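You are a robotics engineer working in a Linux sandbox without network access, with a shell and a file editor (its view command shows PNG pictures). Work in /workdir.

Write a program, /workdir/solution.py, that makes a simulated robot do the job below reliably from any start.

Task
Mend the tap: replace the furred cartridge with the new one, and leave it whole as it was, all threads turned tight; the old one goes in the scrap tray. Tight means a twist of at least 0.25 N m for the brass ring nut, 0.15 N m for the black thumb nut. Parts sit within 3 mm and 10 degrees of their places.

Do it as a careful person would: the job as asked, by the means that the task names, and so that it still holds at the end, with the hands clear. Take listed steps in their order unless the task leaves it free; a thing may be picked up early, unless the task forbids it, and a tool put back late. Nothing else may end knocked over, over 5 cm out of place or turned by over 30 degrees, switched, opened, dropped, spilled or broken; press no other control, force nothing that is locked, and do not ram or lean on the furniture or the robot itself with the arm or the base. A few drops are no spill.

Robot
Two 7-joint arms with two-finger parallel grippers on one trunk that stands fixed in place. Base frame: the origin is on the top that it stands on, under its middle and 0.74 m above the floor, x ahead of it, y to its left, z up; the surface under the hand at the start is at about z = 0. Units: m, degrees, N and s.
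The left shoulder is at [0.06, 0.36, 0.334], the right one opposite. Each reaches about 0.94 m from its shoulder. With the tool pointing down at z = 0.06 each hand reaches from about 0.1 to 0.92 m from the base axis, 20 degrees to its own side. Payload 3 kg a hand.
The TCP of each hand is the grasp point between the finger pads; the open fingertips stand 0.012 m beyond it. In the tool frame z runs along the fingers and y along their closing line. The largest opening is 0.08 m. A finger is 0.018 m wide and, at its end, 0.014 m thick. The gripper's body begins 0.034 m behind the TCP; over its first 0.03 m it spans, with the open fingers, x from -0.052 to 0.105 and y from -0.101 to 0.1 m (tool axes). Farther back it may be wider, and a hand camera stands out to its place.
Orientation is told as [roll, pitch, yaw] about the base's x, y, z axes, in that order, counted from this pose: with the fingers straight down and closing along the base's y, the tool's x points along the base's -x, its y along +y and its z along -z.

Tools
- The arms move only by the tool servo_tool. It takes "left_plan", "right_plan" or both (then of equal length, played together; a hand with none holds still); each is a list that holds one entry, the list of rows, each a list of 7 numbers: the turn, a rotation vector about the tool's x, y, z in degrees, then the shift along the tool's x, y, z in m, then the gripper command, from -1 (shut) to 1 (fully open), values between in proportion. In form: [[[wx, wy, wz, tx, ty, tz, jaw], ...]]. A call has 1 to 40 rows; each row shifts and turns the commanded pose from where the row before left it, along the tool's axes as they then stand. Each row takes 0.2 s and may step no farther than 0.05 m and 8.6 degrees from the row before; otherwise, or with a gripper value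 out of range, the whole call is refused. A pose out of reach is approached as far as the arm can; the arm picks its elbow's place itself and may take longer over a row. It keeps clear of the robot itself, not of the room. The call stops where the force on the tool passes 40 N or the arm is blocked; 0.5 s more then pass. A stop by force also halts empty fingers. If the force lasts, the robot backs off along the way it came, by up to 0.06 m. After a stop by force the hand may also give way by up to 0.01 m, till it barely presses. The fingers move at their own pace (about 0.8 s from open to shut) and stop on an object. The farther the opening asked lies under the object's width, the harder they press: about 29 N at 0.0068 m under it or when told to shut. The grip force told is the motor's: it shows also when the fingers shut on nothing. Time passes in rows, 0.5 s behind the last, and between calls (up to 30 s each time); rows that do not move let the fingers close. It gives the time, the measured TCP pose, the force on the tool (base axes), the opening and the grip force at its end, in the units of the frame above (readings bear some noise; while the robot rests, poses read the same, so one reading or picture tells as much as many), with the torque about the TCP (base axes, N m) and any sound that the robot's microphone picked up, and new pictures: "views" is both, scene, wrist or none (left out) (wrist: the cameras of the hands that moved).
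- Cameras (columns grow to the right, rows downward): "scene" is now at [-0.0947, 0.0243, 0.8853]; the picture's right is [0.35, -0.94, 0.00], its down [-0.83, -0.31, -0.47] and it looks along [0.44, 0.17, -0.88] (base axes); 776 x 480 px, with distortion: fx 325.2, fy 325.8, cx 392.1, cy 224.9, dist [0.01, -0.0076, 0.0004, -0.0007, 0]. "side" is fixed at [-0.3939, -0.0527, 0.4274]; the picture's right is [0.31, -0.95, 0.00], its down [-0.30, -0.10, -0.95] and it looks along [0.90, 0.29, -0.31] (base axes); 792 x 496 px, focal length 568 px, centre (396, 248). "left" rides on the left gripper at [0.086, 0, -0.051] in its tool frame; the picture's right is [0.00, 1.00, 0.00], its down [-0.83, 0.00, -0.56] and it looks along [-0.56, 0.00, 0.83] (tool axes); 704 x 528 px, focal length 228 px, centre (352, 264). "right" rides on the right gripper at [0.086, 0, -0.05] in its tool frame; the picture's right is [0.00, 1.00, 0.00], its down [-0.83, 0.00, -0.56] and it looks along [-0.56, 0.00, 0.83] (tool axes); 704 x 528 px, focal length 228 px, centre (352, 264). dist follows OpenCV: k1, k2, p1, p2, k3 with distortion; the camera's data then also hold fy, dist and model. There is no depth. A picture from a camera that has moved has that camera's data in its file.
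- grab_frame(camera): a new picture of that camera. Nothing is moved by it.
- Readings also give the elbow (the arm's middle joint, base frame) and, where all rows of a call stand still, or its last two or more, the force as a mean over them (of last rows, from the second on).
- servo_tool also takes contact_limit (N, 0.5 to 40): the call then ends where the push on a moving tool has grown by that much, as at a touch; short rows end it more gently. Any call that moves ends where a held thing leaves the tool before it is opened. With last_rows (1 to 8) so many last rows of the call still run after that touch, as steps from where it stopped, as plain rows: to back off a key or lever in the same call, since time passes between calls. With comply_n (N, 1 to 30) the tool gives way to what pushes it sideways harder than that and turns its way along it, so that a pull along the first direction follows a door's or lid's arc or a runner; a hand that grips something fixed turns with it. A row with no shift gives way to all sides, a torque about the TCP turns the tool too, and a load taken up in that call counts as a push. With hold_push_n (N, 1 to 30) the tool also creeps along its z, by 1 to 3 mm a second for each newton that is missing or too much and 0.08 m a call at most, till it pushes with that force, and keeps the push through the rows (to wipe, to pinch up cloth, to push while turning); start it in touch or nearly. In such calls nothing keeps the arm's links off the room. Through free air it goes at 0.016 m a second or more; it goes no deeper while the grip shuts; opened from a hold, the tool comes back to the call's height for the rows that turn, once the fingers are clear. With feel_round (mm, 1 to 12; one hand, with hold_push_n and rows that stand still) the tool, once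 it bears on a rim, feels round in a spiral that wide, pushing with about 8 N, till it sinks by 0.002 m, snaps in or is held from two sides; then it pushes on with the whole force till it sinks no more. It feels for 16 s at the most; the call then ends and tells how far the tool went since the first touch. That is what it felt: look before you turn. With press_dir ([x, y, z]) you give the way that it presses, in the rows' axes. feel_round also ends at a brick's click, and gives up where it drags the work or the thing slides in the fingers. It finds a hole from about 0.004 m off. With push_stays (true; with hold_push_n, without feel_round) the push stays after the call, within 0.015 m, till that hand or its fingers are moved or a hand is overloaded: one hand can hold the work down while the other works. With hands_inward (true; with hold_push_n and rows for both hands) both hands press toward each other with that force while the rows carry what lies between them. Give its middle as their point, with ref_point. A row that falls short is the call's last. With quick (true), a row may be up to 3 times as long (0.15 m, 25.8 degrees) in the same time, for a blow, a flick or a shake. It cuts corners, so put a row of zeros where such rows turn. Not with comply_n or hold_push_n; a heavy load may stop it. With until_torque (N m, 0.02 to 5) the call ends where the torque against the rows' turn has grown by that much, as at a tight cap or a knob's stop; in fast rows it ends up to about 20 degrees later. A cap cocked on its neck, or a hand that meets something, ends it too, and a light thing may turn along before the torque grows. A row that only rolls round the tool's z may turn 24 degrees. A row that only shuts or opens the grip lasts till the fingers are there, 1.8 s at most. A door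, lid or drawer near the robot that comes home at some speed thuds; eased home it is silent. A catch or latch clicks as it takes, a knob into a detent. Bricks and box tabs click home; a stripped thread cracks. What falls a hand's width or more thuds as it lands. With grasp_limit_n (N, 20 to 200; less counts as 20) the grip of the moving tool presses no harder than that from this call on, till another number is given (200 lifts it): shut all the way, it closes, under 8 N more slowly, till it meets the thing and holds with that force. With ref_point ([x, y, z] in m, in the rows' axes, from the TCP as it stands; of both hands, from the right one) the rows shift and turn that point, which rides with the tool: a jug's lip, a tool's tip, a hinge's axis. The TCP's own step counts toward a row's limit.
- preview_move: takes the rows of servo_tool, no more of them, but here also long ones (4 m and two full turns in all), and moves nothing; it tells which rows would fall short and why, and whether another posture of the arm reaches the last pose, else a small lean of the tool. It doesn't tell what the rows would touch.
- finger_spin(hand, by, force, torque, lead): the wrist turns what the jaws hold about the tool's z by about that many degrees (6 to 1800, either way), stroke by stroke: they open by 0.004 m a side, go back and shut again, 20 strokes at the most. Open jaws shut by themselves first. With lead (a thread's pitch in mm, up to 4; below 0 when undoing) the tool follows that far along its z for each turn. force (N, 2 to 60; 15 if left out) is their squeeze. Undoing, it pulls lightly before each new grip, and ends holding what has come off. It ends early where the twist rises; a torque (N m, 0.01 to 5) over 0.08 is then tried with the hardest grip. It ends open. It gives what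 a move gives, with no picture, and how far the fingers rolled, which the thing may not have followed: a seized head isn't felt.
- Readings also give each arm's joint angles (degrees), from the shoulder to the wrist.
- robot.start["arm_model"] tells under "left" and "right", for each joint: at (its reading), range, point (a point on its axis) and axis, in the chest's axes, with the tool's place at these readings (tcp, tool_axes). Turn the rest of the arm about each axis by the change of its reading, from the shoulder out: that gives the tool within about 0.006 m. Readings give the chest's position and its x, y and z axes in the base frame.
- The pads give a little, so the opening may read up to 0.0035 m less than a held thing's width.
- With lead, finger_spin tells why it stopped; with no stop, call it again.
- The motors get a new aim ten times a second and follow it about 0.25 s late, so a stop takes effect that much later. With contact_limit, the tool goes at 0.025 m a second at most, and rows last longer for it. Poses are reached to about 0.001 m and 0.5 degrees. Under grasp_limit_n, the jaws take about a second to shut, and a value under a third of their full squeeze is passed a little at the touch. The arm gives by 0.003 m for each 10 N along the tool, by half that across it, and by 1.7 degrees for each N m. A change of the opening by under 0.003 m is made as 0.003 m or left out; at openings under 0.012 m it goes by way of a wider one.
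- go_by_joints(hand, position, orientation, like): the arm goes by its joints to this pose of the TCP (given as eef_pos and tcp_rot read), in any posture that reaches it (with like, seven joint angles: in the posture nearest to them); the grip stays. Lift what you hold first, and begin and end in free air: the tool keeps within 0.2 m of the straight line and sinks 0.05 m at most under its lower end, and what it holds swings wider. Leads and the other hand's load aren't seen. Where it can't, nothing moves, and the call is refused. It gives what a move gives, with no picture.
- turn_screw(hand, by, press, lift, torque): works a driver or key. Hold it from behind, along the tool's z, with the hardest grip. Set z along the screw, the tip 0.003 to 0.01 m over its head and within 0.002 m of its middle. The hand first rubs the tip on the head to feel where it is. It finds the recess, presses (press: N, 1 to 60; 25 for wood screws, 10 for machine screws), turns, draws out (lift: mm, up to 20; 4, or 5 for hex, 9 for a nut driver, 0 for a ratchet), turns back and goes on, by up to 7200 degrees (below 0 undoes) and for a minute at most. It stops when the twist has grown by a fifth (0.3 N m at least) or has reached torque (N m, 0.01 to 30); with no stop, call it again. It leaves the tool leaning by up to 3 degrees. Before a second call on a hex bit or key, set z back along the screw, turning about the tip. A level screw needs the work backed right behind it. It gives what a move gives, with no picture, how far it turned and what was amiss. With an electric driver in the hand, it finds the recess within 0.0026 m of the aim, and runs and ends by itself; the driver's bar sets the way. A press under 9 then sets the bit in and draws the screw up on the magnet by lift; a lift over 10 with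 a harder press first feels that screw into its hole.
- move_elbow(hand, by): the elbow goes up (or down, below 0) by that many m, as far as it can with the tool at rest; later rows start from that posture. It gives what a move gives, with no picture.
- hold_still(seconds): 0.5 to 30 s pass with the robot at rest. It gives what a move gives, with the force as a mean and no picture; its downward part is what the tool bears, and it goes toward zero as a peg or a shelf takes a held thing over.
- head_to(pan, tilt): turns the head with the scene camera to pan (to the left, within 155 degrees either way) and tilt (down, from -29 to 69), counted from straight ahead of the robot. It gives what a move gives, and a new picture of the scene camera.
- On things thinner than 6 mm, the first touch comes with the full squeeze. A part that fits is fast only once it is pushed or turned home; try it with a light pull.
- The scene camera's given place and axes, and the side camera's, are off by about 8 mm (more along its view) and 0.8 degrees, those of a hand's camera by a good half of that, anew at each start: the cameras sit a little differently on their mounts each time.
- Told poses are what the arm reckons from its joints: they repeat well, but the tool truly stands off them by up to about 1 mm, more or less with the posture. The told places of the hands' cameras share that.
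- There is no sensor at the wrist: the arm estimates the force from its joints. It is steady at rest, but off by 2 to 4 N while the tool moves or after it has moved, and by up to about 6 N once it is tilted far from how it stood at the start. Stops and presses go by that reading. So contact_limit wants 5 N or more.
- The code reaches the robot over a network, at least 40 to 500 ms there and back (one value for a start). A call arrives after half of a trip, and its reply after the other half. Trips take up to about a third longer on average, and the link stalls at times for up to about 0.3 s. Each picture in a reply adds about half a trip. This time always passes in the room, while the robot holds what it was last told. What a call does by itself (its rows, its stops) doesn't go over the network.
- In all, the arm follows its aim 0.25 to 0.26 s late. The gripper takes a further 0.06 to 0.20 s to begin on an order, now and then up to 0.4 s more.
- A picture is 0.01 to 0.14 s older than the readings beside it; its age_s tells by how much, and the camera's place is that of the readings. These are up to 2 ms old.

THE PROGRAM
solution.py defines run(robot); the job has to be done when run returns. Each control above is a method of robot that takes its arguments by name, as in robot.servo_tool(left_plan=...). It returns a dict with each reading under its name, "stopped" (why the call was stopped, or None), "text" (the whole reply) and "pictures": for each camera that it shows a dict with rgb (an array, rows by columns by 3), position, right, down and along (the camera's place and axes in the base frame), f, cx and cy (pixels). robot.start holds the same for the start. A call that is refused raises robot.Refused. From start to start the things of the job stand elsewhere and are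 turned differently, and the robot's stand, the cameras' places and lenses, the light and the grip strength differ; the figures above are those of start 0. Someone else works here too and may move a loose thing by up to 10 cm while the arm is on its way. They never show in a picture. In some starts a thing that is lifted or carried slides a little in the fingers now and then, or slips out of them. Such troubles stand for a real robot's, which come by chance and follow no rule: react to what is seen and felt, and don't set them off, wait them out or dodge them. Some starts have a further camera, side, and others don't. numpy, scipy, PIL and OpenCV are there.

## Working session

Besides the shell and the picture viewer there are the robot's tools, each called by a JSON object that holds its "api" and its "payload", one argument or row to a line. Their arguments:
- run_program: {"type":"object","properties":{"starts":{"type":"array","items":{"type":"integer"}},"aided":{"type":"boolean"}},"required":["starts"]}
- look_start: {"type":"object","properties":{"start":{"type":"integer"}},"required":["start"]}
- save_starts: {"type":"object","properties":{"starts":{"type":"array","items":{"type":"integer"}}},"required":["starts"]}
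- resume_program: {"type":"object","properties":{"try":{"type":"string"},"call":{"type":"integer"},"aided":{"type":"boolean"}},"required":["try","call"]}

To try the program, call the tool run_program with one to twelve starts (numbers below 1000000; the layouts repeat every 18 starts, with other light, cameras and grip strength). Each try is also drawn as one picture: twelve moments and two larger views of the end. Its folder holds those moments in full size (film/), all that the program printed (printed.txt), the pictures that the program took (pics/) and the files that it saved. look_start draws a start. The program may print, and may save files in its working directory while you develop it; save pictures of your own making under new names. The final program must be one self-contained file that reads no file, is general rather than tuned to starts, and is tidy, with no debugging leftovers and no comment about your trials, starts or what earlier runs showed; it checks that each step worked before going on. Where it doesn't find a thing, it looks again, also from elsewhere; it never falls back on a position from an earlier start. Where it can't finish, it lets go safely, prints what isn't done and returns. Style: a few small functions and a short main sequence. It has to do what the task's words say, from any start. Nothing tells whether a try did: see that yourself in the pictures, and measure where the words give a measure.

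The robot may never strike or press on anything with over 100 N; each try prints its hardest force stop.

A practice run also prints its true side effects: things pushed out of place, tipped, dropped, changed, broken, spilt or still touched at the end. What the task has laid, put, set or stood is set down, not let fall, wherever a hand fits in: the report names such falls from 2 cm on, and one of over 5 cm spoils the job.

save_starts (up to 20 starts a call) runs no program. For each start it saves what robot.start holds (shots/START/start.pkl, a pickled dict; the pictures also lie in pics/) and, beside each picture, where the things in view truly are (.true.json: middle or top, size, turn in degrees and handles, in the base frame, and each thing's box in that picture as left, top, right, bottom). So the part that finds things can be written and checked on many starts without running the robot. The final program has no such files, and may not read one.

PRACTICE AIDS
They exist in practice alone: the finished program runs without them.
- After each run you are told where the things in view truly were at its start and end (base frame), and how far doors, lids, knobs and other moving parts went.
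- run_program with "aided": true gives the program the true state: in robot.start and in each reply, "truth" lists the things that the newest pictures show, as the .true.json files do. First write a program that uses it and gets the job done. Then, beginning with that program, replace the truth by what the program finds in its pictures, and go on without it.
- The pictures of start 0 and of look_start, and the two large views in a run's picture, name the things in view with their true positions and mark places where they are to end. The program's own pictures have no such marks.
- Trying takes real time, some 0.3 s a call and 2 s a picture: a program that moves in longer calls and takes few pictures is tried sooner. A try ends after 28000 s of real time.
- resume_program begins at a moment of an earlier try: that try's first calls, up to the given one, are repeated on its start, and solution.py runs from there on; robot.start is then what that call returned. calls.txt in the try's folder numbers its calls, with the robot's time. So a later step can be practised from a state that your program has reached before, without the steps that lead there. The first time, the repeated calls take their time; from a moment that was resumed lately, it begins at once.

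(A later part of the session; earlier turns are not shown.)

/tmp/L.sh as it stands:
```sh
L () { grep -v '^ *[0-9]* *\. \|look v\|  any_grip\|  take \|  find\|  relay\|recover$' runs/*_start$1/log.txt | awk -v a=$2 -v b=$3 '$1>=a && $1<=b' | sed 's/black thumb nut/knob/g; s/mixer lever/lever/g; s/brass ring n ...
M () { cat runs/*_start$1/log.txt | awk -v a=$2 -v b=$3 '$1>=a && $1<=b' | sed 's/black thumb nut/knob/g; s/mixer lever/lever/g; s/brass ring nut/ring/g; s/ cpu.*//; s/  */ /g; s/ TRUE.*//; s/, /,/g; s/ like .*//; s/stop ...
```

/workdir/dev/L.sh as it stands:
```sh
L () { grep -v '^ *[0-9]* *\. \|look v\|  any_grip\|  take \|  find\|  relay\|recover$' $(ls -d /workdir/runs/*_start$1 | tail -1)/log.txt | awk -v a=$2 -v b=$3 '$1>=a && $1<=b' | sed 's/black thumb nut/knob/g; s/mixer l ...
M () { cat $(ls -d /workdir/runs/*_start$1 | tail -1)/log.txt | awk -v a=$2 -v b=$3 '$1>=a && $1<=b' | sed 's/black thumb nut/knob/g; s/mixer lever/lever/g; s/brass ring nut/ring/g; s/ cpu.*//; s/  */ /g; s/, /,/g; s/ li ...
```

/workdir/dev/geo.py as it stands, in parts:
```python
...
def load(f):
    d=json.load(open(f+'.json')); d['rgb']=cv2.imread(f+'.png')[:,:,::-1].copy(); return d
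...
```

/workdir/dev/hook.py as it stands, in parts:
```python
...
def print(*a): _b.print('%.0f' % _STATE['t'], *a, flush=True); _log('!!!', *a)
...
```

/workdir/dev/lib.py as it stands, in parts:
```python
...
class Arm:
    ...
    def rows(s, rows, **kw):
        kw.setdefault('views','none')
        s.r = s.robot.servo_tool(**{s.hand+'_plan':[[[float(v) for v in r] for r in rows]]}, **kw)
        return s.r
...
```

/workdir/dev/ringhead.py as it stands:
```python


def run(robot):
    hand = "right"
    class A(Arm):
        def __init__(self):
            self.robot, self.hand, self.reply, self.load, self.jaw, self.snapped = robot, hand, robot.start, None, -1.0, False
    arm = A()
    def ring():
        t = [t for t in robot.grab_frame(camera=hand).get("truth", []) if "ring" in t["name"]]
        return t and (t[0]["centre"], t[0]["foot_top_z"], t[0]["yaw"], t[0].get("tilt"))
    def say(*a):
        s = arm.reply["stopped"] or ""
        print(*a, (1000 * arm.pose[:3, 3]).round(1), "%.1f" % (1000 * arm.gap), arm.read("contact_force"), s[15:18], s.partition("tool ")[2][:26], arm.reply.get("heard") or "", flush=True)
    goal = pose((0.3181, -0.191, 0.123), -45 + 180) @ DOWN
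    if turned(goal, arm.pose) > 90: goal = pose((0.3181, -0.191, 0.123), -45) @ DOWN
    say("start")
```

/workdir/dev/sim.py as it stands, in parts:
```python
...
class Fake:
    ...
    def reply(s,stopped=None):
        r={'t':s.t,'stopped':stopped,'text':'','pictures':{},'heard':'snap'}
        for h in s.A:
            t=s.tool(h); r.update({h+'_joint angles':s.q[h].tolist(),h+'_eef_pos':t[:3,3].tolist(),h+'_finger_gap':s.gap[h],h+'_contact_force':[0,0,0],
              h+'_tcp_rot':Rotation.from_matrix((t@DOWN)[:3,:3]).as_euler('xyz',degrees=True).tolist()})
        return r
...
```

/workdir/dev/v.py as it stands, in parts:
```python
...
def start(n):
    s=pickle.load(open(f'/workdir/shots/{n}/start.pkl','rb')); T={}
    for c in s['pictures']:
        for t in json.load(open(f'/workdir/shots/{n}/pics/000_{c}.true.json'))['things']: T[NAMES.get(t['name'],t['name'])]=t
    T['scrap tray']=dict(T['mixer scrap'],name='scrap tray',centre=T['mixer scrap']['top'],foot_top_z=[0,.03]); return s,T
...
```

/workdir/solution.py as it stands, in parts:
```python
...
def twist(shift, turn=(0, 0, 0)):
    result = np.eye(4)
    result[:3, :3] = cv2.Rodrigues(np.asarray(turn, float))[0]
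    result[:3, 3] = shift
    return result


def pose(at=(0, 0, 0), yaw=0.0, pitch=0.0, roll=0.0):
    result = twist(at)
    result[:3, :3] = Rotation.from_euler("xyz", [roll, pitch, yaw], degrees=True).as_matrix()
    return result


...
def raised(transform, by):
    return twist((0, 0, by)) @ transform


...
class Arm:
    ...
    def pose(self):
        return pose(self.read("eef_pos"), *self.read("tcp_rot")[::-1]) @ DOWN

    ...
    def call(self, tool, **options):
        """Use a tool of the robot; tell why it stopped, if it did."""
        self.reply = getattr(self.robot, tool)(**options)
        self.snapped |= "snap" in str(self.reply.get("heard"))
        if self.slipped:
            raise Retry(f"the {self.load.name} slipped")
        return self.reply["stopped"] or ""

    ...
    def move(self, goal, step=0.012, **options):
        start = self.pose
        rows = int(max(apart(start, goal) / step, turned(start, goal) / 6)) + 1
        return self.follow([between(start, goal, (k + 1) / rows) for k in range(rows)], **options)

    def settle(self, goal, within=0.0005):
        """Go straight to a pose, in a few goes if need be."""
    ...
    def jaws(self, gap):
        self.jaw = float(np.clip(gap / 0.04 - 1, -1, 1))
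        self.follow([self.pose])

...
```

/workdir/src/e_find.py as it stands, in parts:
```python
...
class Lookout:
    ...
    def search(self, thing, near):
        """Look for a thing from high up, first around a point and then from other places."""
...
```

{"api": "run_program", "payload": {
  "starts": [158,159,160,161,162,163,164,165,166,167,168,169]
}}

```text
start 158: the program ran to its end; ended at 977 s after 342 calls; force stops 0; side effects: none; picture: runs/037_start158/film.png
truly, at the start (base frame, m): cartridge middle [0.447, 0.387, 0.04], turned -95.0 degrees; mixer lever middle [0.353, 0.226, 0.139], turned -135.0 degrees; chrome cover middle [0.375, 0.247, 0.112], turned -135.0 degrees; black thumb nut middle [0.375, 0.247, 0.158], turned -135.0 degrees; mixer scrap top [0.184, 0.071, 0.004], turned -135.0 degrees; leaflet middle [0.581, 0.06, 0.133], turned -123.0 degrees
truly, at the end (base frame, m): cartridge middle [0.374, 0.248, 0.117], turned -136.0 degrees; mixer lever middle [0.353, 0.225, 0.139], turned -136.0 degrees; chrome cover middle [0.375, 0.247, 0.112], turned -134.0 degrees; black thumb nut middle [0.375, 0.247, 0.158], turned -47.0 degrees; furred cartridge middle [0.184, 0.07, 0.044], turned -180.0 degrees; mixer scrap top [0.184, 0.071, 0.004], turned -135.0 degrees; leaflet middle [0.581, 0.06, 0.133], turned -123.0 degrees; scrap tray middle [0.184, 0.071, 0.015], turned -135.0 degrees
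538 Trying again: the jaws did not get what they were to take.
582 Trying again: the brass ring nut is not where it was.
971 The tap is mended.

start 159: the program ran to its end; ended at 1006 s after 347 calls; force stops 0; side effects: none; picture: runs/037_start159/film.png
truly, at the start (base frame, m): cartridge middle [0.15, -0.081, 0.04], turned 14.0 degrees; mixer lever middle [0.34, -0.212, 0.139], turned -45.0 degrees; chrome cover middle [0.318, -0.191, 0.112], turned -45.0 degrees; black thumb nut middle [0.318, -0.191, 0.158], turned -45.0 degrees; mixer scrap top [0.495, -0.382, 0.004], turned -45.0 degrees; leaflet middle [0.625, -0.032, 0.133], turned -35.0 degrees; scrap tray middle [0.495, -0.382, 0.015], turned -45.0 degrees
truly, at the end (base frame, m): cartridge middle [0.317, -0.192, 0.117], turned -45.0 degrees; mixer lever middle [0.34, -0.213, 0.139], turned -45.0 degrees; chrome cover middle [0.318, -0.191, 0.112], turned -45.0 degrees; black thumb nut middle [0.318, -0.191, 0.158], turned 52.0 degrees; furred cartridge middle [0.496, -0.381, 0.044], turned -72.0 degrees; mixer scrap top [0.495, -0.382, 0.004], turned -45.0 degrees; scrap tray middle [0.495, -0.382, 0.015], turned -45.0 degrees; leaflet middle [0.625, -0.032, 0.133], turned -35.0 degrees
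524 Trying again: the new cartridge slipped.
1000 The tap is mended.

start 160: the program ran to its end; ended at 1083 s after 332 calls; force stops 0; side effects: none; picture: runs/037_start160/film.png
truly, at the start (base frame, m): cartridge middle [0.341, 0.376, 0.04], turned 54.0 degrees; mixer lever middle [0.318, 0.19, 0.139], turned -135.0 degrees; chrome cover middle [0.339, 0.212, 0.112], turned -135.0 degrees; black thumb nut middle [0.339, 0.212, 0.158], turned -135.0 degrees; mixer scrap top [0.148, 0.035, 0.004], turned -135.0 degrees; leaflet middle [0.539, 0.08, 0.133], turned -148.0 degrees
truly, at the end (base frame, m): cartridge middle [0.339, 0.213, 0.117], turned -135.0 degrees; mixer lever middle [0.318, 0.19, 0.139], turned -135.0 degrees; chrome cover middle [0.339, 0.212, 0.112], turned -135.0 degrees; black thumb nut middle [0.339, 0.212, 0.158], turned -39.0 degrees; furred cartridge middle [0.147, 0.034, 0.044], turned 144.0 degrees; mixer scrap top [0.149, 0.035, 0.004], turned -135.0 degrees; leaflet middle [0.539, 0.08, 0.133], turned -148.0 degrees; scrap tray middle [0.149, 0.035, 0.015], turned -135.0 degrees
1076 The tap is mended.

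start 161: the program ran to its end; ended at 1061 s after 321 calls; force stops 0; side effects: none; picture: runs/037_start161/film.png
truly, at the start (base frame, m): cartridge middle [0.559, 0.327, 0.04], turned 173.0 degrees; mixer lever middle [0.318, 0.19, 0.139], turned -135.0 degrees; chrome cover middle [0.339, 0.212, 0.112], turned -135.0 degrees; black thumb nut middle [0.339, 0.212, 0.158], turned -135.0 degrees; mixer scrap top [0.148, 0.035, 0.004], turned -135.0 degrees; leaflet middle [0.592, -0.053, 0.133], turned -134.0 degrees
truly, at the end (base frame, m): cartridge middle [0.339, 0.213, 0.117], turned -135.0 degrees; mixer lever middle [0.318, 0.19, 0.139], turned -135.0 degrees; chrome cover middle [0.339, 0.212, 0.112], turned -135.0 degrees; black thumb nut middle [0.339, 0.212, 0.158], turned -152.0 degrees; furred cartridge middle [0.148, 0.035, 0.044], turned 144.0 degrees; mixer scrap top [0.149, 0.035, 0.004], turned -135.0 degrees; scrap tray middle [0.149, 0.035, 0.015], turned -135.0 degrees; leaflet middle [0.592, -0.053, 0.133], turned -134.0 degrees
1054 The tap is mended.

start 162: the program ran to its end; ended at 1025 s after 318 calls; force stops 0; side effects: none; picture: runs/037_start162/film.png
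truly, at the start (base frame, m): cartridge middle [0.409, 0.372, 0.04], turned 160.0 degrees; mixer lever middle [0.353, 0.226, 0.139], turned -135.0 degrees; chrome cover middle [0.375, 0.247, 0.112], turned -135.0 degrees; black thumb nut middle [0.375, 0.247, 0.158], turned -135.0 degrees; mixer scrap top [0.184, 0.071, 0.004], turned -135.0 degrees; leaflet middle [0.581, 0.045, 0.133], turned -122.0 degrees
truly, at the end (base frame, m): cartridge middle [0.374, 0.248, 0.117], turned -135.0 degrees; mixer lever middle [0.353, 0.226, 0.139], turned -135.0 degrees; chrome cover middle [0.375, 0.247, 0.112], turned -135.0 degrees; black thumb nut middle [0.375, 0.247, 0.158], turned -45.0 degrees; furred cartridge middle [0.185, 0.07, 0.044], turned -180.0 degrees; mixer scrap top [0.184, 0.071, 0.004], turned -135.0 degrees; leaflet middle [0.581, 0.045, 0.133], turned -122.0 degrees; scrap tray middle [0.184, 0.071, 0.015], turned -135.0 degrees
1018 The tap is mended.

start 163: the program ran to its end; ended at 958 s after 328 calls; force stops 0; side effects: none; picture: runs/037_start163/film.png
truly, at the start (base frame, m): cartridge middle [0.425, 0.401, 0.04], turned 69.0 degrees; mixer lever middle [0.353, 0.226, 0.139], turned -135.0 degrees; chrome cover middle [0.375, 0.247, 0.112], turned -135.0 degrees; black thumb nut middle [0.375, 0.247, 0.158], turned -135.0 degrees; mixer scrap top [0.184, 0.071, 0.004], turned -135.0 degrees; leaflet middle [0.588, 0.072, 0.133], turned -152.0 degrees
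truly, at the end (base frame, m): cartridge middle [0.374, 0.248, 0.117], turned -136.0 degrees; mixer lever middle [0.353, 0.225, 0.139], turned -136.0 degrees; chrome cover middle [0.375, 0.247, 0.112], turned -135.0 degrees; black thumb nut middle [0.375, 0.247, 0.158], turned 176.0 degrees; furred cartridge middle [0.184, 0.07, 0.044], turned 180.0 degrees; mixer scrap top [0.184, 0.071, 0.004], turned -135.0 degrees; leaflet middle [0.588, 0.072, 0.133], turned -152.0 degrees; scrap tray middle [0.184, 0.071, 0.015], turned -135.0 degrees
294 Trying again: the chrome cover slipped.
953 The tap is mended.

start 164: the program ran to its end; ended at 952 s after 309 calls; force stops 0; side effects: none; picture: runs/037_start164/film.png
truly, at the start (base frame, m): cartridge middle [0.474, 0.271, 0.04], turned 94.0 degrees; mixer lever middle [0.353, 0.226, 0.139], turned -135.0 degrees; chrome cover middle [0.375, 0.247, 0.112], turned -135.0 degrees; black thumb nut middle [0.375, 0.247, 0.158], turned -135.0 degrees; mixer scrap top [0.184, 0.071, 0.004], turned -135.0 degrees; leaflet middle [0.607, -0.009, 0.133], turned -132.0 degrees
truly, at the end (base frame, m): cartridge middle [0.374, 0.248, 0.117], turned -135.0 degrees; mixer lever middle [0.353, 0.226, 0.139], turned -135.0 degrees; chrome cover middle [0.375, 0.247, 0.112], turned -135.0 degrees; black thumb nut middle [0.375, 0.247, 0.158], turned -43.0 degrees; furred cartridge middle [0.184, 0.069, 0.044], turned -179.0 degrees; mixer scrap top [0.184, 0.071, 0.004], turned -135.0 degrees; scrap tray middle [0.184, 0.071, 0.015], turned -135.0 degrees; leaflet middle [0.607, -0.009, 0.133], turned -132.0 degrees
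946 The tap is mended.

start 165: the program ran to its end; ended at 966 s after 319 calls; force stops 0; side effects: none; picture: runs/037_start165/film.png
truly, at the start (base frame, m): cartridge middle [0.423, -0.129, 0.04], turned -19.0 degrees; mixer lever middle [0.34, -0.212, 0.139], turned -45.0 degrees; chrome cover middle [0.318, -0.191, 0.112], turned -45.0 degrees; black thumb nut middle [0.318, -0.191, 0.158], turned -45.0 degrees; mixer scrap top [0.495, -0.382, 0.004], turned -45.0 degrees; leaflet middle [0.632, -0.051, 0.133], turned -52.0 degrees; scrap tray middle [0.495, -0.382, 0.015], turned -45.0 degrees
truly, at the end (base frame, m): cartridge middle [0.317, -0.192, 0.117], turned -44.0 degrees; mixer lever middle [0.341, -0.212, 0.139], turned -45.0 degrees; chrome cover middle [0.318, -0.191, 0.112], turned -45.0 degrees; black thumb nut middle [0.318, -0.191, 0.158], turned 36.0 degrees; furred cartridge middle [0.496, -0.381, 0.044], turned -72.0 degrees; mixer scrap top [0.495, -0.382, 0.004], turned -45.0 degrees; scrap tray middle [0.495, -0.382, 0.015], turned -45.0 degrees; leaflet middle [0.632, -0.051, 0.133], turned -52.0 degrees
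960 The tap is mended.

start 166: the program ran to its end; ended at 1051 s after 316 calls; force stops 0; side effects: none; picture: runs/037_start166/film.png
truly, at the start (base frame, m): cartridge middle [0.353, 0.143, 0.04], turned 32.0 degrees; mixer lever middle [0.353, 0.226, 0.139], turned -135.0 degrees; chrome cover middle [0.375, 0.247, 0.112], turned -135.0 degrees; black thumb nut middle [0.375, 0.247, 0.158], turned -135.0 degrees; mixer scrap top [0.184, 0.071, 0.004], turned -135.0 degrees; leaflet middle [0.616, 0.125, 0.133], turned -128.0 degrees
truly, at the end (base frame, m): cartridge middle [0.374, 0.248, 0.117], turned -135.0 degrees; mixer lever middle [0.353, 0.225, 0.139], turned -135.0 degrees; chrome cover middle [0.375, 0.247, 0.112], turned -135.0 degrees; black thumb nut middle [0.375, 0.247, 0.158], turned -55.0 degrees; furred cartridge middle [0.185, 0.07, 0.044], turned -180.0 degrees; mixer scrap top [0.184, 0.071, 0.004], turned -135.0 degrees; leaflet middle [0.616, 0.125, 0.133], turned -128.0 degrees; scrap tray middle [0.184, 0.071, 0.015], turned -135.0 degrees
1044 The tap is mended.

start 167: the program ran to its end; ended at 1201 s after 368 calls; force stops 2, the hardest at 53 N; side effects: none; picture: runs/037_start167/film.png
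truly, at the start (base frame, m): cartridge middle [0.202, 0.253, 0.04], turned -47.0 degrees; mixer lever middle [0.353, 0.226, 0.139], turned -135.0 degrees; chrome cover middle [0.375, 0.247, 0.112], turned -135.0 degrees; black thumb nut middle [0.375, 0.247, 0.158], turned -135.0 degrees; mixer scrap top [0.184, 0.071, 0.004], turned -135.0 degrees; leaflet middle [0.637, 0.13, 0.133], turned -148.0 degrees
truly, at the end (base frame, m): cartridge middle [0.374, 0.248, 0.117], turned -135.0 degrees; mixer lever middle [0.353, 0.225, 0.139], turned -135.0 degrees; chrome cover middle [0.375, 0.247, 0.112], turned -135.0 degrees; black thumb nut middle [0.375, 0.247, 0.158], turned -52.0 degrees; furred cartridge middle [0.185, 0.07, 0.044], turned 180.0 degrees; mixer scrap top [0.184, 0.071, 0.004], turned -135.0 degrees; leaflet middle [0.637, 0.13, 0.133], turned -148.0 degrees; scrap tray middle [0.184, 0.071, 0.015], turned -135.0 degrees
494 Trying again: the brass ring nut slipped.
1194 The tap is mended.

start 168: the program ran to its end; ended at 1013 s after 325 calls; force stops 0; side effects: none; picture: runs/037_start168/film.png
truly, at the start (base frame, m): cartridge middle [0.166, -0.071, 0.04], turned 124.0 degrees; mixer lever middle [0.34, -0.212, 0.139], turned -45.0 degrees; chrome cover middle [0.318, -0.191, 0.112], turned -45.0 degrees; black thumb nut middle [0.318, -0.191, 0.158], turned -45.0 degrees; mixer scrap top [0.495, -0.382, 0.004], turned -45.0 degrees; leaflet middle [0.582, -0.022, 0.133], turned -26.0 degrees; scrap tray middle [0.495, -0.382, 0.015], turned -45.0 degrees
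truly, at the end (base frame, m): cartridge middle [0.317, -0.192, 0.117], turned -44.0 degrees; mixer lever middle [0.34, -0.212, 0.139], turned -44.0 degrees; chrome cover middle [0.318, -0.191, 0.112], turned -45.0 degrees; black thumb nut middle [0.318, -0.191, 0.158], turned 50.0 degrees; furred cartridge middle [0.496, -0.381, 0.044], turned -72.0 degrees; mixer scrap top [0.495, -0.382, 0.004], turned -45.0 degrees; leaflet middle [0.582, -0.022, 0.133], turned -26.0 degrees; scrap tray middle [0.495, -0.382, 0.015], turned -45.0 degrees
1006 The tap is mended.

start 169: the program ran to its end; ended at 967 s after 340 calls; force stops 0; side effects: none; picture: runs/037_start169/film.png
truly, at the start (base frame, m): cartridge middle [0.304, 0.49, 0.04], turned 7.0 degrees; mixer lever middle [0.353, 0.226, 0.139], turned -135.0 degrees; chrome cover middle [0.375, 0.247, 0.112], turned -135.0 degrees; black thumb nut middle [0.375, 0.247, 0.158], turned -135.0 degrees; mixer scrap top [0.184, 0.071, 0.004], turned -135.0 degrees; leaflet middle [0.558, 0.044, 0.133], turned -153.0 degrees
truly, at the end (base frame, m): cartridge middle [0.374, 0.248, 0.117], turned -135.0 degrees; mixer lever middle [0.353, 0.226, 0.139], turned -135.0 degrees; chrome cover middle [0.375, 0.247, 0.112], turned -135.0 degrees; black thumb nut middle [0.375, 0.247, 0.158], turned -59.0 degrees; furred cartridge middle [0.184, 0.07, 0.044], turned -179.0 degrees; mixer scrap top [0.184, 0.071, 0.004], turned -135.0 degrees; leaflet middle [0.558, 0.044, 0.133], turned -153.0 degrees; scrap tray middle [0.184, 0.071, 0.015], turned -135.0 degrees
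962 The tap is mended.
```

```bash
cd /workdir; source dev/L.sh; grep -n "passed\|over 40\|reached" runs/037_start167/log.txt | cut -c1-220 | head; M 167 440 560 200
```

```text
206:  561      . l spin (367.0 278.7 125.0 y-74 t2) gap 17.4 F [-3.4, 4.5, -0.4] q [3, -12, 14, 170, 8, 24, 115]  the force on the tool passed its limit at 49 N (the readings are from after the stop); the ['fingers rolle
208:  566      . l rows (378.1 284.0 125.6 y-127 t1) gap 60.6 F [2.7, 4.8, 0.5] q [9, -11, 6, 169, 2, 22, 65]  stopped in row 9 (left hand): the force on the tool passed its limit at 53 N (the readings 
 443 . l rows (375.0 247.1 125.4 y18 t0) gap 60.3 F [0.2,2.0,1.5] q [34,-10,-17,168,-9,22,-136] 
 444 . l rows (374.9 248.0 125.2 y18 t0) gap 60.3 F [0.5,1.7,1.1] q [35,-10,-18,168,-7,22,-138] 
 445 . l rows (375.2 248.3 124.1 y18 t0) gap 60.3 F [0.5,2.0,1.1] q [35,-10,-18,168,-7,22,-138] 
 446 . l rows (374.9 247.1 124.1 y18 t0) gap 60.3 F [0.9,2.4,0.8] q [34,-10,-17,168,-9,21,-136] 
 448 . l rows (375.1 247.1 125.0 y18 t0) gap 60.3 F [0.8,2.5,0.2] q [35,-10,-18,168,-7,22,-138] 
 474 . l spin (374.9 247.8 125.9 y-162 t0) gap 73.2 F [0.1,1.7,-1.2] q [10,-10,11,168,6,22,33] ['fingers rolled: -360.0']
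 475 . l rows (374.8 247.8 125.9 y-162 t0) gap 60.0 F [0.2,1.7,-1.1] q [10,-10,11,168,6,22,33] 
 481 . l rows (374.9 247.4 125.9 y20 t0) gap 60.0 F [0.0,0.4,0.4] q [33,-10,-15,168,-7,22,-136] 
 491 . l spin (375.0 248.4 131.4 y-90 t0) gap 48.3 F [1.1,1.6,-1.0] q [0,-12,23,168,12,23,101] it has come off its thread and is still held ['fingers rolled: -250.0']
 494 . l rows (375.0 248.5 200.1 y-90 t0) gap 19.8 F [0.1,0.9,0.4] q [2,-26,20,166,14,40,99] stopped in row 9 (left hand): the held thing left the tool; the commanded pose is now the 
 494 !!! Trying again: the ring slipped.
 494 recover
 497 . l rows (374.9 248.6 199.9 y-90 t0) gap 0.0 F [0.2,0.9,0.5] q [2,-26,20,166,14,40,99] 
 498 . l rows (374.9 248.6 199.9 y-90 t0) gap 21.9 F [0.1,1.0,0.4] q [2,-26,20,166,14,40,99] 
 500 . l rows (374.8 248.5 235.0 y-90 t0) gap 21.9 F [-0.3,1.0,-0.9] q [2,-32,19,164,14,47,98] 
 500 search ring [375,248,200]
 502 . l joints (374.7 248.1 340.3 y-120 t0) gap 21.9 F [-0.9,1.6,0.8] q [20,-40,0,154,0,66,80] 
 502 look v029
 507 . l joints (374.4 248.8 340.0 y115 t0) gap 21.9 F [-0.3,2.5,0.6] q [20,-40,0,154,0,66,-45] 
 507 look v030
 512 . l joints (374.5 248.4 339.7 y-10 t0) gap 21.9 F [0.7,0.1,0.6] q [20,-40,-1,154,-1,66,-170] 
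 512 look v031
 512 inspect ring [375,247,106]
 519 . l joints (375.0 246.9 226.0 y-10 t0) gap 21.9 F [0.2,1.3,1.0] q [21,-29,-2,164,-1,44,-169] 
 519 look v032
 523 . l joints (374.7 247.4 225.7 y115 t0) gap 21.9 F [1.2,0.7,0.8] q [20,-29,0,165,0,44,-45] 
 523 look v033
 528 . l joints (374.8 247.1 225.5 y-120 t0) gap 21.9 F [0.0,2.6,1.0] q [18,-29,2,165,1,44,79] 
 528 look v034
 528 = recognise ring (374.9 247.5 106.1 y-134 t0) share 0.63 
 528 take_off ring@(374.9 247.5 106.1 y-134 t0)
 528 relay ring@(374.9 247.5 106.1 y-134 t0)
 528 take ring@(374.9 247.5 106.1 y-134 t0)
 536 . l rows (374.6 247.0 225.7 y-120 t0) gap 69.9 F [-0.2,2.9,1.0] q [18,-29,2,165,1,44,79] 
 539 . l joints (375.3 247.4 200.1 y172 t0) gap 69.9 F [-0.6,1.3,1.0] q [20,-25,-1,166,0,39,12] 
 539 look v035
 539 = confirm ring@(374.9 247.5 105.7 y-134 t0) share 0.67 
 544 . l creep (375.0 247.6 136.5 y172 t0) gap 69.9 F [-0.8,1.3,1.0] q [20,-12,0,168,0,24,12] 
 546 . l creep (374.7 247.0 124.3 y171 t0) gap 69.9 F [-0.3,1.5,1.3] q [20,-9,0,168,0,21,11] 
 548 . l rows (374.6 248.3 124.4 y172 t0) gap 69.9 F [-0.3,1.2,0.7] q [20,-9,0,168,0,21,12] 
 549 . l rows (375.0 246.9 125.5 y172 t0) gap 69.9 F [-0.5,1.3,0.2] q [20,-10,0,168,0,22,12] 
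 550 . l rows (375.9 247.3 124.0 y171 t0) gap 69.9 F [-0.8,1.2,0.7] q [20,-9,-1,168,0,21,11] 
 551 . l rows (374.0 247.8 125.0 y172 t0) gap 69.9 F [0.1,1.5,-0.2] q [20,-10,0,168,-1,21,12] 
 553 . l rows (374.1 248.0 125.0 y172 t0) gap 48.6 F [-0.4,1.7,0.0] q [20,-10,0,168,0,21,12] 
 553 unscrew ring@(374.9 247.5 105.7 y-134 t0)
```

```bash
cd /workdir && source dev/L.sh; L 158 500 640; for s in $(seq 158 169); do grep -A8 "tighten brass" runs/037_start$s/log.txt | head -0; awk '/fit_on brass/{f=1} f&&/insert/{g=1} g{print} /tighten brass/{if(g)exit}' runs/037_start$s/log.txt | tail -2 | head -1 | sed 's/  */ /g' | cut -c1-110; done
```

```text
 502 = grasp [-0.2 -0. 0.6] tilt 0.3 turn 0.4 share 0.60 (375.0 247.2 137.4 y-135 t0) 
 502 insert (374.8 247.4 141.0 y135 t180)
 524 = confirm new cartridge@(374.8 247.4 79.5 y-135 t0) share 0.60 
 524 fit_on ring@(610.1 491.2 0.1 y-54 t0)
 527 = confirm ring@(609.1 490.5 0.1 y-54 t0) share 0.70 
 538 !!! Trying again: the jaws did not get what they were to take.
 542 fit_on ring@(609.1 490.5 0.1 y-54 t0)
 545 = confirm ring share 0.03 
 545 inspect ring [609, 490, 0]
 556 = recognise ring None share 0.21 
 556 search ring [609, 490, 0]
 569 inspect ring [677, 504, 0]
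 582 = recognise ring (677.3 504.4 0.1 y-135 t0) share 0.65 
 582 !!! Trying again: the ring is not where it was.
 592 fit_on ring@(677.3 504.4 0.1 y-135 t0)
 595 = confirm ring@(677.3 505.0 0.1 y-135 t0) share 0.75 
 611 = grasp [-0.7 -0. 1.7] tilt 1.0 turn 1.0 share 0.64 (374.5 247.5 181.0 y-171 t0) 
 611 insert (374.8 247.4 121.0 y27 t180)
 617 tighten ring@(374.8 247.4 107.0 y-135 t0)
 617 . l creep (375.3 247.4 128.4 y27 t0) gap 48.2 F [0.2, -0.3, -1.2] q [21, -10, -2, 168, -1, 22, -133] 
 643 . r creep (317.8 -191.1 126.8 y153 t0) gap 48.8 F [0.9, 1.9, -1.2] q [34, -14, -1, 173, 0, 21, 60] 
 690 . l creep (339.7 211.6 128.1 y45 t0) gap 48.1 F [-0.4, 1.7, 1.3] q [29, -13, -1, 171, -1, 22, -106] 
 620 . l creep (339.6 212.5 127.9 y135 t0) gap 48.3 F [-0.9, -0.3, 0.1] q [27, -13, 1, 171, 1, 22, -18] 
 632 . l creep (374.8 248.1 128.0 y135 t0) gap 48.0 F [-1.5, -1.0, -0.8] q [19, -10, 0, 168, 1, 22, -27] 
 607 . l creep (375.2 247.5 128.2 y45 t0) gap 47.9 F [1.3, -0.1, -1.0] q [20, -10, 0, 168, 0, 22, -116] 
 571 . l creep (374.7 246.1 128.2 y134 t0) gap 47.9 F [-1.5, -1.6, 1.8] q [19, -10, 1, 168, 0, 22, -26] 
 566 . r creep (317.8 -191.9 129.6 y-135 t0) gap 48.1 F [-2.3, -2.8, 3.2] q [32, -15, 1, 173, 0, 22, -12] 
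 631 . l creep (375.9 247.0 128.7 y-153 t1) gap 48.1 F [0.2, -0.5, 0.3] q [19, -10, 1, 168, 2, 23, 46] 
 793 . l creep (374.8 247.9 129.0 y46 t0) gap 48.3 F [0.1, 1.6, 0.6] q [20, -10, 0, 168, -1, 23, -114] 
 622 . r creep (318.8 -192.1 127.7 y-135 t0) gap 48.2 F [0.5, 0.7, -1.2] q [32, -14, 1, 173, 0, 22, -12] 
 626 . l creep (375.0 247.4 128.4 y45 t0) gap 48.1 F [0.6, -2.1, 1.2] q [20, -10, 0, 168, 0, 22, -115] 
```

```bash
cd /workdir && source dev/L.sh; M 167 553 660 230; sed -n '206p' runs/037_start167/log.txt;  M 165 555 600
```

```text
 553 . l rows (374.1 248.0 125.0 y172 t0) gap 48.6 F [-0.4,1.7,0.0] q [20,-10,0,168,0,21,12] 
 553 unscrew ring@(374.9 247.5 105.7 y-134 t0)
 561 . l spin (367.0 278.7 125.0 y-74 t2) gap 17.4 F [-3.4,4.5,-0.4] q [3,-12,14,170,8,24,115] the force on the tool passed its limit at 49 N (the readings are from after the stop); the ['fingers rolled: -85.0']
 564 . l rows (366.8 280.5 124.6 y-74 t1) gap 60.3 F [1.0,0.0,0.1] q [3,-12,14,170,8,23,115] 
 566 . l rows (378.1 284.0 125.6 y-127 t1) gap 60.6 F [2.7,4.8,0.5] q [9,-11,6,169,2,22,65] STOP9 passed its limit at 53 N (the readings 
 568 . l rows (374.2 246.4 126.1 y-127 t0) gap 59.7 F [-0.8,1.8,0.9] q [12,-10,9,168,4,22,70] 
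 569 . l rows (375.1 247.6 125.8 y-127 t0) gap 59.7 F [-1.0,0.9,0.9] q [12,-10,9,168,4,22,69] 
 588 . l spin (374.7 247.9 131.3 y-97 t0) gap 48.9 F [-0.1,1.5,-0.7] q [6,-11,16,168,8,23,97] it has come off its thread and is still held ['fingers rolled: -210.0']
 590 . l rows (374.9 247.9 200.0 y-97 t0) gap 48.6 F [-1.0,1.9,-1.4] q [7,-25,15,166,10,39,96] 
 590 put
 593 . l joints (469.7 480.6 124.7 y-108 t0) gap 48.6 F [2.5,-0.2,0.9] q [-10,4,-6,151,1,25,55] 
 594 . l rows (469.5 480.1 109.0 y-108 t0) gap 48.6 F [2.0,1.6,1.6] q [-10,6,-6,151,2,23,54] 
 594 look v036
 594 = bare True [470,480,0]
 600 . l creep (469.2 479.9 27.2 y-108 t0) gap 48.6 F [-0.5,1.6,-0.3] q [-14,21,-1,149,1,10,56] 
 602 . l creep (470.2 479.8 19.6 y-108 t0) gap 48.6 F [-0.3,1.4,5.0] q [-16,23,0,148,2,9,55] 
 604 . l rows (470.3 479.8 19.6 y-108 t0) gap 70.5 F [-0.7,1.7,0.1] q [-16,23,0,148,2,9,55] 
 608 . l rows (469.2 479.8 107.3 y-108 t0) gap 70.5 F [1.2,2.4,0.8] q [-15,6,-2,151,1,22,55] 
 608 look v037
 608 = confirm ring@(470.1 479.2 0.1 y-54 t0) share 0.56 
 608 scrap furred cartridge@(374.9 247.5 78.0 y-134 t0)
 608 take furred cartridge@(374.9 247.5 78.0 y-134 t0)
 610 . l rows (469.2 479.9 107.1 y-108 t0) gap 30.6 F [1.2,2.3,1.0] q [-15,6,-2,151,1,22,55] 
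 613 . l joints (375.2 247.1 200.1 y136 t0) gap 30.6 F [0.2,0.9,0.6] q [18,-25,2,166,1,38,-25] 
 613 look v038
 613 = confirm furred cartridge@(374.9 247.5 78.7 y-134 t0) share 0.64 
 617 . l creep (375.0 247.1 154.2 y136 t0) gap 30.6 F [-1.4,1.8,0.5] q [18,-16,2,168,1,28,-25] 
 620 . l creep (374.9 247.2 141.7 y136 t0) gap 30.6 F [-1.3,2.0,0.1] q [19,-13,1,168,2,25,-26] 
 622 . l rows (375.0 247.2 141.9 y136 t0) gap 8.4 F [-1.1,2.1,0.2] q [19,-13,1,168,1,25,-26] 
 624 . l rows (375.0 247.4 200.4 y136 t0) gap 8.4 F [-0.6,0.8,-0.5] q [19,-25,1,166,1,39,-26] 
 627 . l joints (183.9 69.1 156.3 y90 t0) gap 8.4 F [1.0,2.5,0.9] q [66,-20,1,171,1,29,-24] 
 627 look v039
 627 = confirm scrap tray@(184.4 70.6 -0.0 y46 t0) share 0.76 
 627 put [[184,71,4]]
 632 . l creep (183.8 69.5 77.3 y90 t0) gap 8.4 F [-0.3,1.3,0.2] q [65,0,2,170,-1,9,-22] 
 635 . l creep (184.9 68.8 68.2 y90 t0) gap 8.4 F [0.0,0.8,0.3] q [65,3,2,170,-3,7,-21] STOP12 changed by as much as was asked; the 
 637 . l rows (184.8 69.9 68.3 y90 t0) gap 30.3 F [0.2,1.3,0.6] q [64,3,3,170,1,7,-24] 
 640 . l rows (184.8 69.1 158.2 y90 t0) gap 30.3 F [-0.8,2.0,0.3] q [64,-20,4,171,3,30,-25] 
 640 look v040
 640 = confirm furred cartridge@(185.1 68.5 4.0 y180 t0) share 0.56 
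 640 look v041
 640 = confirm scrap tray@(184.2 70.8 -0.0 y46 t0) share 0.77 
 640 fit_on new cartridge@(203.2 252.8 0.0 y-45 t0)
 640 relay new cartridge@(203.2 252.8 0.0 y-45 t0)
 640 take new cartridge@(203.2 252.8 0.0 y-45 t0)
 640 any_grip new cartridge@(203.2 252.8 0.0 y-45 t0)
 640 = any_grip new cartridge@(203.2 252.8 0.0 y-45 t0) [left (203.2 252.8 64.0 y135 t135) 0.009] share 0.77 
 643 . l rows (184.7 69.2 158.2 y90 t0) gap 30.3 F [-0.7,2.1,0.3] q [64,-20,4,171,3,30,-25] 
 646 . l joints (262.7 192.9 148.6 y134 t45) gap 30.3 F [-0.8,0.4,-1.2] q [46,0,-4,150,-3,75,-2] 
 646 look v042
 646 = confirm new cartridge@(202.7 253.7 0.0 y-47 t0) share 0.61 
 648 . l rows (260.0 190.8 148.4 y133 t45) gap 30.3 F [-1.1,1.8,-0.1] q [46,0,-4,150,-4,74,-2] 
 653 . l creep (208.0 247.4 72.7 y133 t45) gap 30.3 F [1.1,2.2,0.4] q [45,5,-4,163,-5,57,-2] 
 656 . l creep (203.2 253.3 64.8 y132 t45) gap 30.3 F [0.6,1.4,0.5] q [45,6,-4,164,-5,54,-2] 
 657 . l rows (202.4 253.2 63.9 y133 t45) gap 30.3 F [0.8,1.2,0.8] q [45,7,-4,164,-5,54,-2] 
 658 . l rows (202.2 253.8 64.0 y133 t45) gap 30.3 F [0.8,1.4,0.8] q [45,6,-4,164,-5,54,-1] 
 659 . l rows (202.7 254.0 63.7 y133 t46) gap 30.3 F [0.1,1.5,0.5] q [45,7,-4,164,-5,54,-2] 
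  561      . l spin (367.0 278.7 125.0 y-74 t2) gap 17.4 F [-3.4, 4.5, -0.4] q [3, -12, 14, 170, 8, 24, 115]  the force on the tool passed its limit at 49 N (the readings are from after the stop); the ['fingers rolled: -85.0']
 555 . r joints (318.1 -191.2 199.8 y-135 t0) gap 48.3 F [2.2,-2.2,-1.3] q [33,-30,0,170,0,40,-13] 
 555 look v039
 555 = grasp [-1.6 0. -0.1] tilt 0.7 turn 0.7 share 0.64 (318.0 -191.2 180.8 y-81 t0) 
 555 insert (318.3 -191.8 121.0 y-135 t180)
 559 . r creep (319.4 -192.4 139.9 y-135 t0) gap 48.3 F [-1.0,-0.3,-0.5] q [32,-18,1,173,0,25,-13] 
 562 . r creep (317.7 -192.0 130.1 y-135 t0) gap 48.3 F [-1.3,-3.5,5.3] q [33,-15,1,173,1,22,-13] 
 565 . r feel (317.6 -191.7 129.6 y-136 t0) gap 48.1 F [-0.6,-2.8,0.7] q [32,-15,1,173,0,22,-11] stopped in row 4 (right hand): it sank and bears again,or is held from two sides; the com 
 566 . r creep (317.8 -191.9 129.6 y-135 t0) gap 48.1 F [-2.3,-2.8,3.2] q [32,-15,1,173,0,22,-12] 
 566 tighten ring@(318.3 -191.8 107.0 y-45 t0)
 568 . r rows (317.9 -192.0 129.4 y-135 t0) gap 60.2 F [-1.6,-1.9,-0.3] q [32,-15,1,173,1,22,-12] 
 572 . r rows (317.6 -191.6 128.3 y-2 t0) gap 60.2 F [0.4,-1.2,-1.4] q [53,-16,-25,172,-17,23,-134] 
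 573 . r rows (318.6 -192.3 126.1 y-3 t0) gap 60.2 F [0.6,-0.9,-0.2] q [53,-15,-25,172,-16,22,-134] 
 574 . r rows (317.9 -191.4 126.0 y-2 t1) gap 60.2 F [-0.9,0.1,-0.1] q [52,-15,-24,173,-17,21,-133] 
 575 . r rows (318.2 -191.8 125.5 y-2 t0) gap 60.2 F [-0.1,-1.7,-0.7] q [53,-15,-25,172,-16,23,-134] 
 576 . r rows (318.7 -192.2 126.0 y-3 t0) gap 60.2 F [-0.1,-2.2,-0.1] q [52,-15,-24,172,-17,22,-133] 
 597 . r spin (318.0 -191.3 123.5 y177 t0) gap 73.2 F [0.5,-2.0,-0.2] q [9,-15,30,172,20,22,23] ['fingers rolled: 360.0']
 598 . r rows (317.9 -191.3 124.5 y177 t0) gap 60.2 F [0.9,-2.4,-0.5] q [9,-15,30,172,20,22,22] 
```

```bash
cd /workdir && grep -B1 -A1 "passed" runs/034_start139/rows.txt | cut -c1-150; grep -h "passed its limit" runs/02[0-9]_*/log.txt runs/037*/log.txt | sed 's/  */ /g' | cut -c1-200 | head -20; grep -n " 5[0-9][0-9]\.[0-9] s" runs/037_start167/calls.txt | sed -n '18,34p'; python3 -c "
import pickle,glob
s=pickle.load(open(sorted(glob.glob('shots/*/start.pkl'))[0],'rb'));print(s['arm_model']['left']['range'])"
```

```text
22 0.0012 [-0.1 -0.1 -3.7] [ 1.  0. -2.] changed by as much as was  ENG  
23 0.005 [-0.1 -0.1 -1.8] [ 1.  2. -2.] passed its limit at 111 N  ENG  
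24 0.0012 [-0.2 -0.1 -1.6] [ 3. -0.  2.] changed by as much as was  ENG  
--
68 0.005 [ 0.1 -0.3 -1.9] [ 1.  2. -3.] changed by as much as was  ENG  
69 0.0012 [ 0.5 -0.1 -1.6] [ 1. -1. -0.] passed its limit at 150 N  ENG  
70 0.0012 [ 0.  -0.1 -1.7] [ 1. -0.  2.] passed its limit at 141 N  ENG  
71 0.005 [ 0.2 -0.2 -1.7] [ 1. -0. -2.] changed by as much as was  ENG  
--
77 0.005 [-0.2 -0.2 -1.6] [ 2. -0. -3.] changed by as much as was  ENG  
78 0.0012 [-0.1 -0.  -1.8] [ 2. -2. -0.] passed its limit at 138 N  ENG  
79 0.0012 [ 0.1  0.1 -1.7] [-1.  2. -2.] changed by as much as was  ENG  
 262 . l creep (406.3 465.8 29.1 y180 t0) gap 0.0 F [0.0, -0.8, 0.6] q [-15, 16, -1, 160, 2, 4, -18] stopped in row 19 (left hand): the force on the tool passed its limit at 40 N (the reading 
 240 . r creep (210.3 -29.5 29.6 y180 t0) gap 0.0 F [-0.6, 0.5, 1.2] q [65, 16, 0, 160, -3, 4, 68] stopped in row 19 (right hand): the force on the tool passed its limit at 40 N (the readin 
 407 . r creep (389.4 -548.3 15.1 y-126 t25) gap 23.2 F [-2.1, -0.2, 0.4] q [-39, 21, 7, 149, 70, 24, -154] stopped in row 23 (right hand): the force on the tool passed its limit at 40 N (the readin 
 294 . r creep (472.5 -594.0 28.3 y-108 t0) gap 54.6 F [1.9, 0.1, 1.7] q [-29, 25, 0, 140, 0, 14, -102] stopped in row 19 (right hand): the force on the tool passed its limit at 40 N (the readin 
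 785 . l creep (375.0 247.6 122.5 y26 t0) gap 55.1 F [1.0, 0.7, -0.5] q [22, -9, -2, 168, -1, 20, -133] stopped in row 2 (left hand): the force on the tool passed its limit at 55 N (the readings ['hea
 285 . r creep (511.6 -571.8 12.2 y-108 t0) gap 37.5 F [-2.6, -1.3, 2.8] q [-25, 30, 0, 135, -1, 16, -97] stopped in row 19 (right hand): the force on the tool passed its limit at 40 N (the readin 
 845 . r creep (318.3 -190.9 122.7 y-81 t0) gap 55.1 F [-1.0, -2.2, 2.5] q [34, -13, -1, 173, 0, 20, -66] stopped in row 2 (right hand): the force on the tool passed its limit at 81 N (the reading 
 430 . r creep (638.6 -507.6 19.1 y-54 t0) gap 48.4 F [-1.2, -0.6, -0.6] q [-16, 38, 1, 114, -2, 27, -139] stopped in row 19 (right hand): the force on the tool passed its limit at 40 N (the readin 
 1113 . l creep (417.1 424.3 18.6 y-126 t0) gap 48.6 F [0.1, -1.0, -1.1] q [-10, 19, 0, 160, 0, 2, 44] stopped in row 19 (left hand): the force on the tool passed its limit at 40 N (the reading 
 699 . r creep (318.6 -191.5 124.9 y-45 t0) gap 48.6 F [0.8, -1.6, -1.1] q [34, -14, -1, 173, -1, 21, -101] stopped in row 11 (right hand): the force on the tool passed its limit at 132 N (the readi 
 561 . l spin (367.0 278.7 125.0 y-74 t2) gap 17.4 F [-3.4, 4.5, -0.4] q [3, -12, 14, 170, 8, 24, 115] the force on the tool passed its limit at 49 N (the readings are from after the stop); the ['fing
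 566 . l rows (378.1 284.0 125.6 y-127 t1) gap 60.6 F [2.7, 4.8, 0.5] q [9, -11, 6, 169, 2, 22, 65] stopped in row 9 (left hand): the force on the tool passed its limit at 53 N (the readings 
152:152 546.5 s servo_tool
153:153 547.7 s servo_tool
154:154 548.8 s servo_tool
155:155 550.0 s servo_tool
156:156 551.1 s servo_tool
157:157 553.2 s servo_tool
158:158 561.4 s finger_spin
159:159 563.6 s servo_tool
160:160 566.2 s servo_tool
161:161 567.9 s servo_tool
162:162 569.1 s servo_tool
163:163 587.7 s finger_spin
164:164 590.5 s servo_tool
165:165 592.9 s go_by_joints
166:166 594.3 s servo_tool
167:167 594.8 s grab_frame
168:168 599.5 s servo_tool
[[-164.0, 164.0], [-99.0, 99.0], [-164.0, 164.0], [6.0, 174.0], [-164.0, 164.0], [-33.0, 179.0], [-209.0, 119.0]]
```

```bash
cd /workdir && python3 - <<'E'
import re,numpy as np
z=[];s=[]
for l in open('runs/034_start139/rows.txt'):
    m=re.search(r'\[(.*?)\]',l)
    if m and 'ENG' in l: z.append(123-float(m.group(1).split()[2])); s.append('passed' in l)
z=np.array(z); print(np.histogram(z,np.arange(124,129,0.5)), z[s])
E
grep -n "" runs/034_start139/calls.txt | head -3; grep -n " 69[0-9]\.[0-9] s" runs/029_start139/calls.txt; cat runs/03[0-4]_start139/printed.txt | cut -c1-170 | head -60
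```

```text
(array([ 2, 67,  2,  4,  6,  4,  0,  0,  0]), array([124. , 124.5, 125. , 125.5, 126. , 126.5, 127. , 127.5, 128. ,
       128.5])) [124.8 124.6 124.7 124.8]
1:1 6.0 s go_by_joints
2:2 8.6 s go_by_joints
3:3 10.8 s go_by_joints
281:281 690.9 s go_by_joints
282:282 692.7 s go_by_joints
283:283 693.0 s grab_frame
284:284 696.5 s servo_tool
285:285 699.3 s servo_tool
start [ 318.  -191.4  135.4] 48.6 [ 0.1 -0.9  0.5]   
same [ 318.6 -191.3  125.1] 48.6 [ 0.8 -1.6 -1.1] 11  passed its limit at 132 N  
([0.318, -0.191, 0.115], [0.106, 0.124], 76.0, 0)
lift [ 318.5 -191.4  137. ] 48.6 [ 0.  -1.5 -1. ]   
([0.318, -0.191, 0.127], [0.118, 0.136], 76.0, 0)
down 0 0 [ 318.5 -191.2  124.7] 48.6 [ 0.4 -3.7  0.5] 11  changed by as much as was  
 lift [ 318.4 -191.2  124.9] 48.6 [-0.6 -2.   0.5] 3 ( changed by as much as was  
 undo [ 318.  -191.1  125.6] 73.7 [-0.1 -0.6  1. ]   
down 1 0 [ 318.5 -191.3  125.4] 48.7 [-0.5 -0.6  0.8] 11  changed by as much as was  
 lift [ 318.9 -191.1  125.6] 48.7 [-1.6 -1.1  0.2] 4 ( changed by as much as was  
 undo [ 318.4 -191.   126.1] 73.8 [-0.3 -2.2  0. ]   
down -1 0 [ 318.1 -190.8  126.7] 48.6 [-0.8 -2.2  1.4] 10  changed by as much as was  
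 lift [ 318.1 -190.8  126.7] 48.6 [-1.1 -2.4  2. ] 2 ( changed by as much as was  
 undo [ 317.9 -191.2  126.6] 73.6 [ 0.6 -1.7  1.5]   
stuck [ 317.9 -191.3  126.6] 48.5 [-0.6 -1.3  1.6] 4 ( changed by as much as was  
start [ 318.  -191.4  135.4] 48.6 [ 0.1 -0.9  0.5]   
short [ 318.6 -191.3  125. ] 48.7 [ 0.  -1.5 -0.5] 11  changed by as much as was  
stopped in row 11 (right hand): the force on the tool changed by as much as was asked; the commanded pose now lies on the row's line, as far along as the tool got
([0.318, -0.191, 0.115], [0.106, 0.124], 76.0, 0)
lift [ 318.5 -191.4  137.6] 48.7 [ 0.  -2.1 -1. ]   
start [ 318.  -191.4  135.4] 48.6 [ 0.1 -0.9  0.5]   
short [ 318.1 -191.3  127.7] 48.6 [-0.6 -1.5  1.8]   
0 [-0.02 -0.02  0.15] [ 318.2 -191.3  127.5] 48.6 [-0.6 -1.5  2.1]   
1 [-0.04 -0.02  0.15] [ 318.2 -191.3  127.5] 48.6 [-0.3 -1.3  2. ]   
2 [-0.06 -0.11  0.  ] [ 318.4 -191.4  126. ] 48.6 [-0.3 -1.3  1.4]   
3 [-0.07 -0.12  0.  ] [ 318.4 -191.4  126. ] 48.6 [-0.3 -1.1  1.4]   
4 [-0.05 -0.12  0.  ] [ 318.4 -191.4  126. ] 48.6 [-0.4 -1.3  1.5]   
5 [-0.05 -0.07  0.02] [ 318.7 -191.6  124.9] 48.6 [ 3.7 -3.2 -0.2]   
6 [-0.06 -0.09  0.03] [ 318.7 -191.6  124.9] 48.6 [ 2.1 -3.6  1.2]   
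7 [-0.05 -0.1   0.04] [ 318.7 -191.6  124.9] 48.6 [ 2.2 -3.5  1.2]   
8 [-0.07 -0.08  0.04] [ 318.7 -191.6  124.9] 48.6 [ 1.2 -4.2  4.3]   
9 [-0.07 -0.06  0.03] [ 318.7 -191.6  124.9] 48.6 [ 1.4 -4.3  4.2]   
10 [-0.08 -0.05  0.04] [ 318.7 -191.6  124.8] 48.6 [ 0.3 -5.   7.6]   
11 [-0.09 -0.05  0.03] [ 318.7 -191.6  124.8] 48.6 [ 0.3 -4.7  7.2]   
12 [-0.08 -0.06  0.03] [ 318.7 -191.6  124.8] 48.6 [ 0.3 -4.8  7.3]   
13 [-0.09 -0.04  0.04] [ 318.7 -191.6  124.8] 48.6 [-0.6 -5.5 10.2]   
14 [-0.07 -0.03  0.03] [ 318.7 -191.6  124.8] 48.6 [-0.4 -5.6 10.2]   
15 [-0.08 -0.02  0.02] [ 318.7 -191.6  124.8] 48.6 [-1.6 -6.2 13.6]   
16 [-0.09 -0.01  0.03] [ 318.7 -191.6  124.8] 48.6 [-1.5 -6.  13.4]   
17 [-0.09 -0.02  0.03] [ 318.7 -191.6  124.8] 48.6 [-1.4 -6.  13.3]   
18 [-0.1   0.01  0.03] [ 318.7 -191.6  124.8] 48.6 [-2.4 -6.7 16.4]   
19 [-0.11  0.    0.03] [ 318.7 -191.6  124.8] 48.6 [-2.4 -6.5 16.4]   
20 [-0.09  0.    0.03] [ 318.7 -191.6  124.8] 48.6 [-2.4 -6.6 16.5]   
21 [-0.2   0.11  0.05] [ 318.6 -191.6  124.7] 48.6 [-2.9 -6.9 19.3]   
([0.318, -0.191, 0.115], [0.106, 0.123], 76.0, 0)
lift [ 317.7 -191.6  134.3] 48.6 [-0.2 -0.8 -0.2]   
start [ 318.  -191.4  135.4] 48.6 [ 0.1 -0.9  0.5]   
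the right hand was stopped (stopped in row 1 (right hand): the held thing left the tool; the commanded pose is now the measured one)
start [ 318.  -191.4  135.4] 48.6 [ 0.1 -0.9  0.5]   
the right hand was stopped (stopped in row 1 (right hand): the held thing left the tool; the commanded pose is now the measured one)
```

```bash
cd /workdir && cat > /tmp/t.py <<'E'
    rng = np.random.default_rng(1); out = open("rows.txt", "w"); n = 0
    short = lambda s: s.partition("tool ")[2][:26]
    for k in range(300):
        hold = (0.0225, 0.0178)[k % 2]
        d = rng.uniform(-0.3, 0.3, 2)
        g = goal @ twist((*d / 1000, 0)); g[2, 3] = 0.106 + hold
        try:
            arm.settle(raised(g, 0.1285 - g[2, 3]), 0.001) if k == 0 else None
            arm.jaws(0.06); arm.settle(g, 0.001); arm.jaws(0); s0 = arm.reply["stopped"] or ""; z0 = arm.pose[2, 3]
            s2 = arm.move(raised(arm.pose, 0.012), step=0.002); gap = arm.gap
            if gap < 0.04:
                arm.jaws(0.06); arm.settle(raised(goal, 0.002), 0.001); arm.call("finger_spin", hand=hand, by=-90, lead=-1.5, force=20, torque=1.0); print(k, "stuck", file=out); arm.jaws(0.06); arm.settle(g, 0.001); continue
            s = arm.move(raised(g, -0.002), step=0.0012, contact_limit=7)
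            print(k, hold, "%.1f" % (z0 * 1000), (1000 * arm.pose[:3, 3]).round(1), "|", short(s0), "|", short(s2), "|", short(s), file=out, flush=True)
        except Retry as e: print(k, e, file=out)
E
cat src/[a-d]_*.py dev/ringhead.py /tmp/t.py > solution.py
```

```text
(no output)
```

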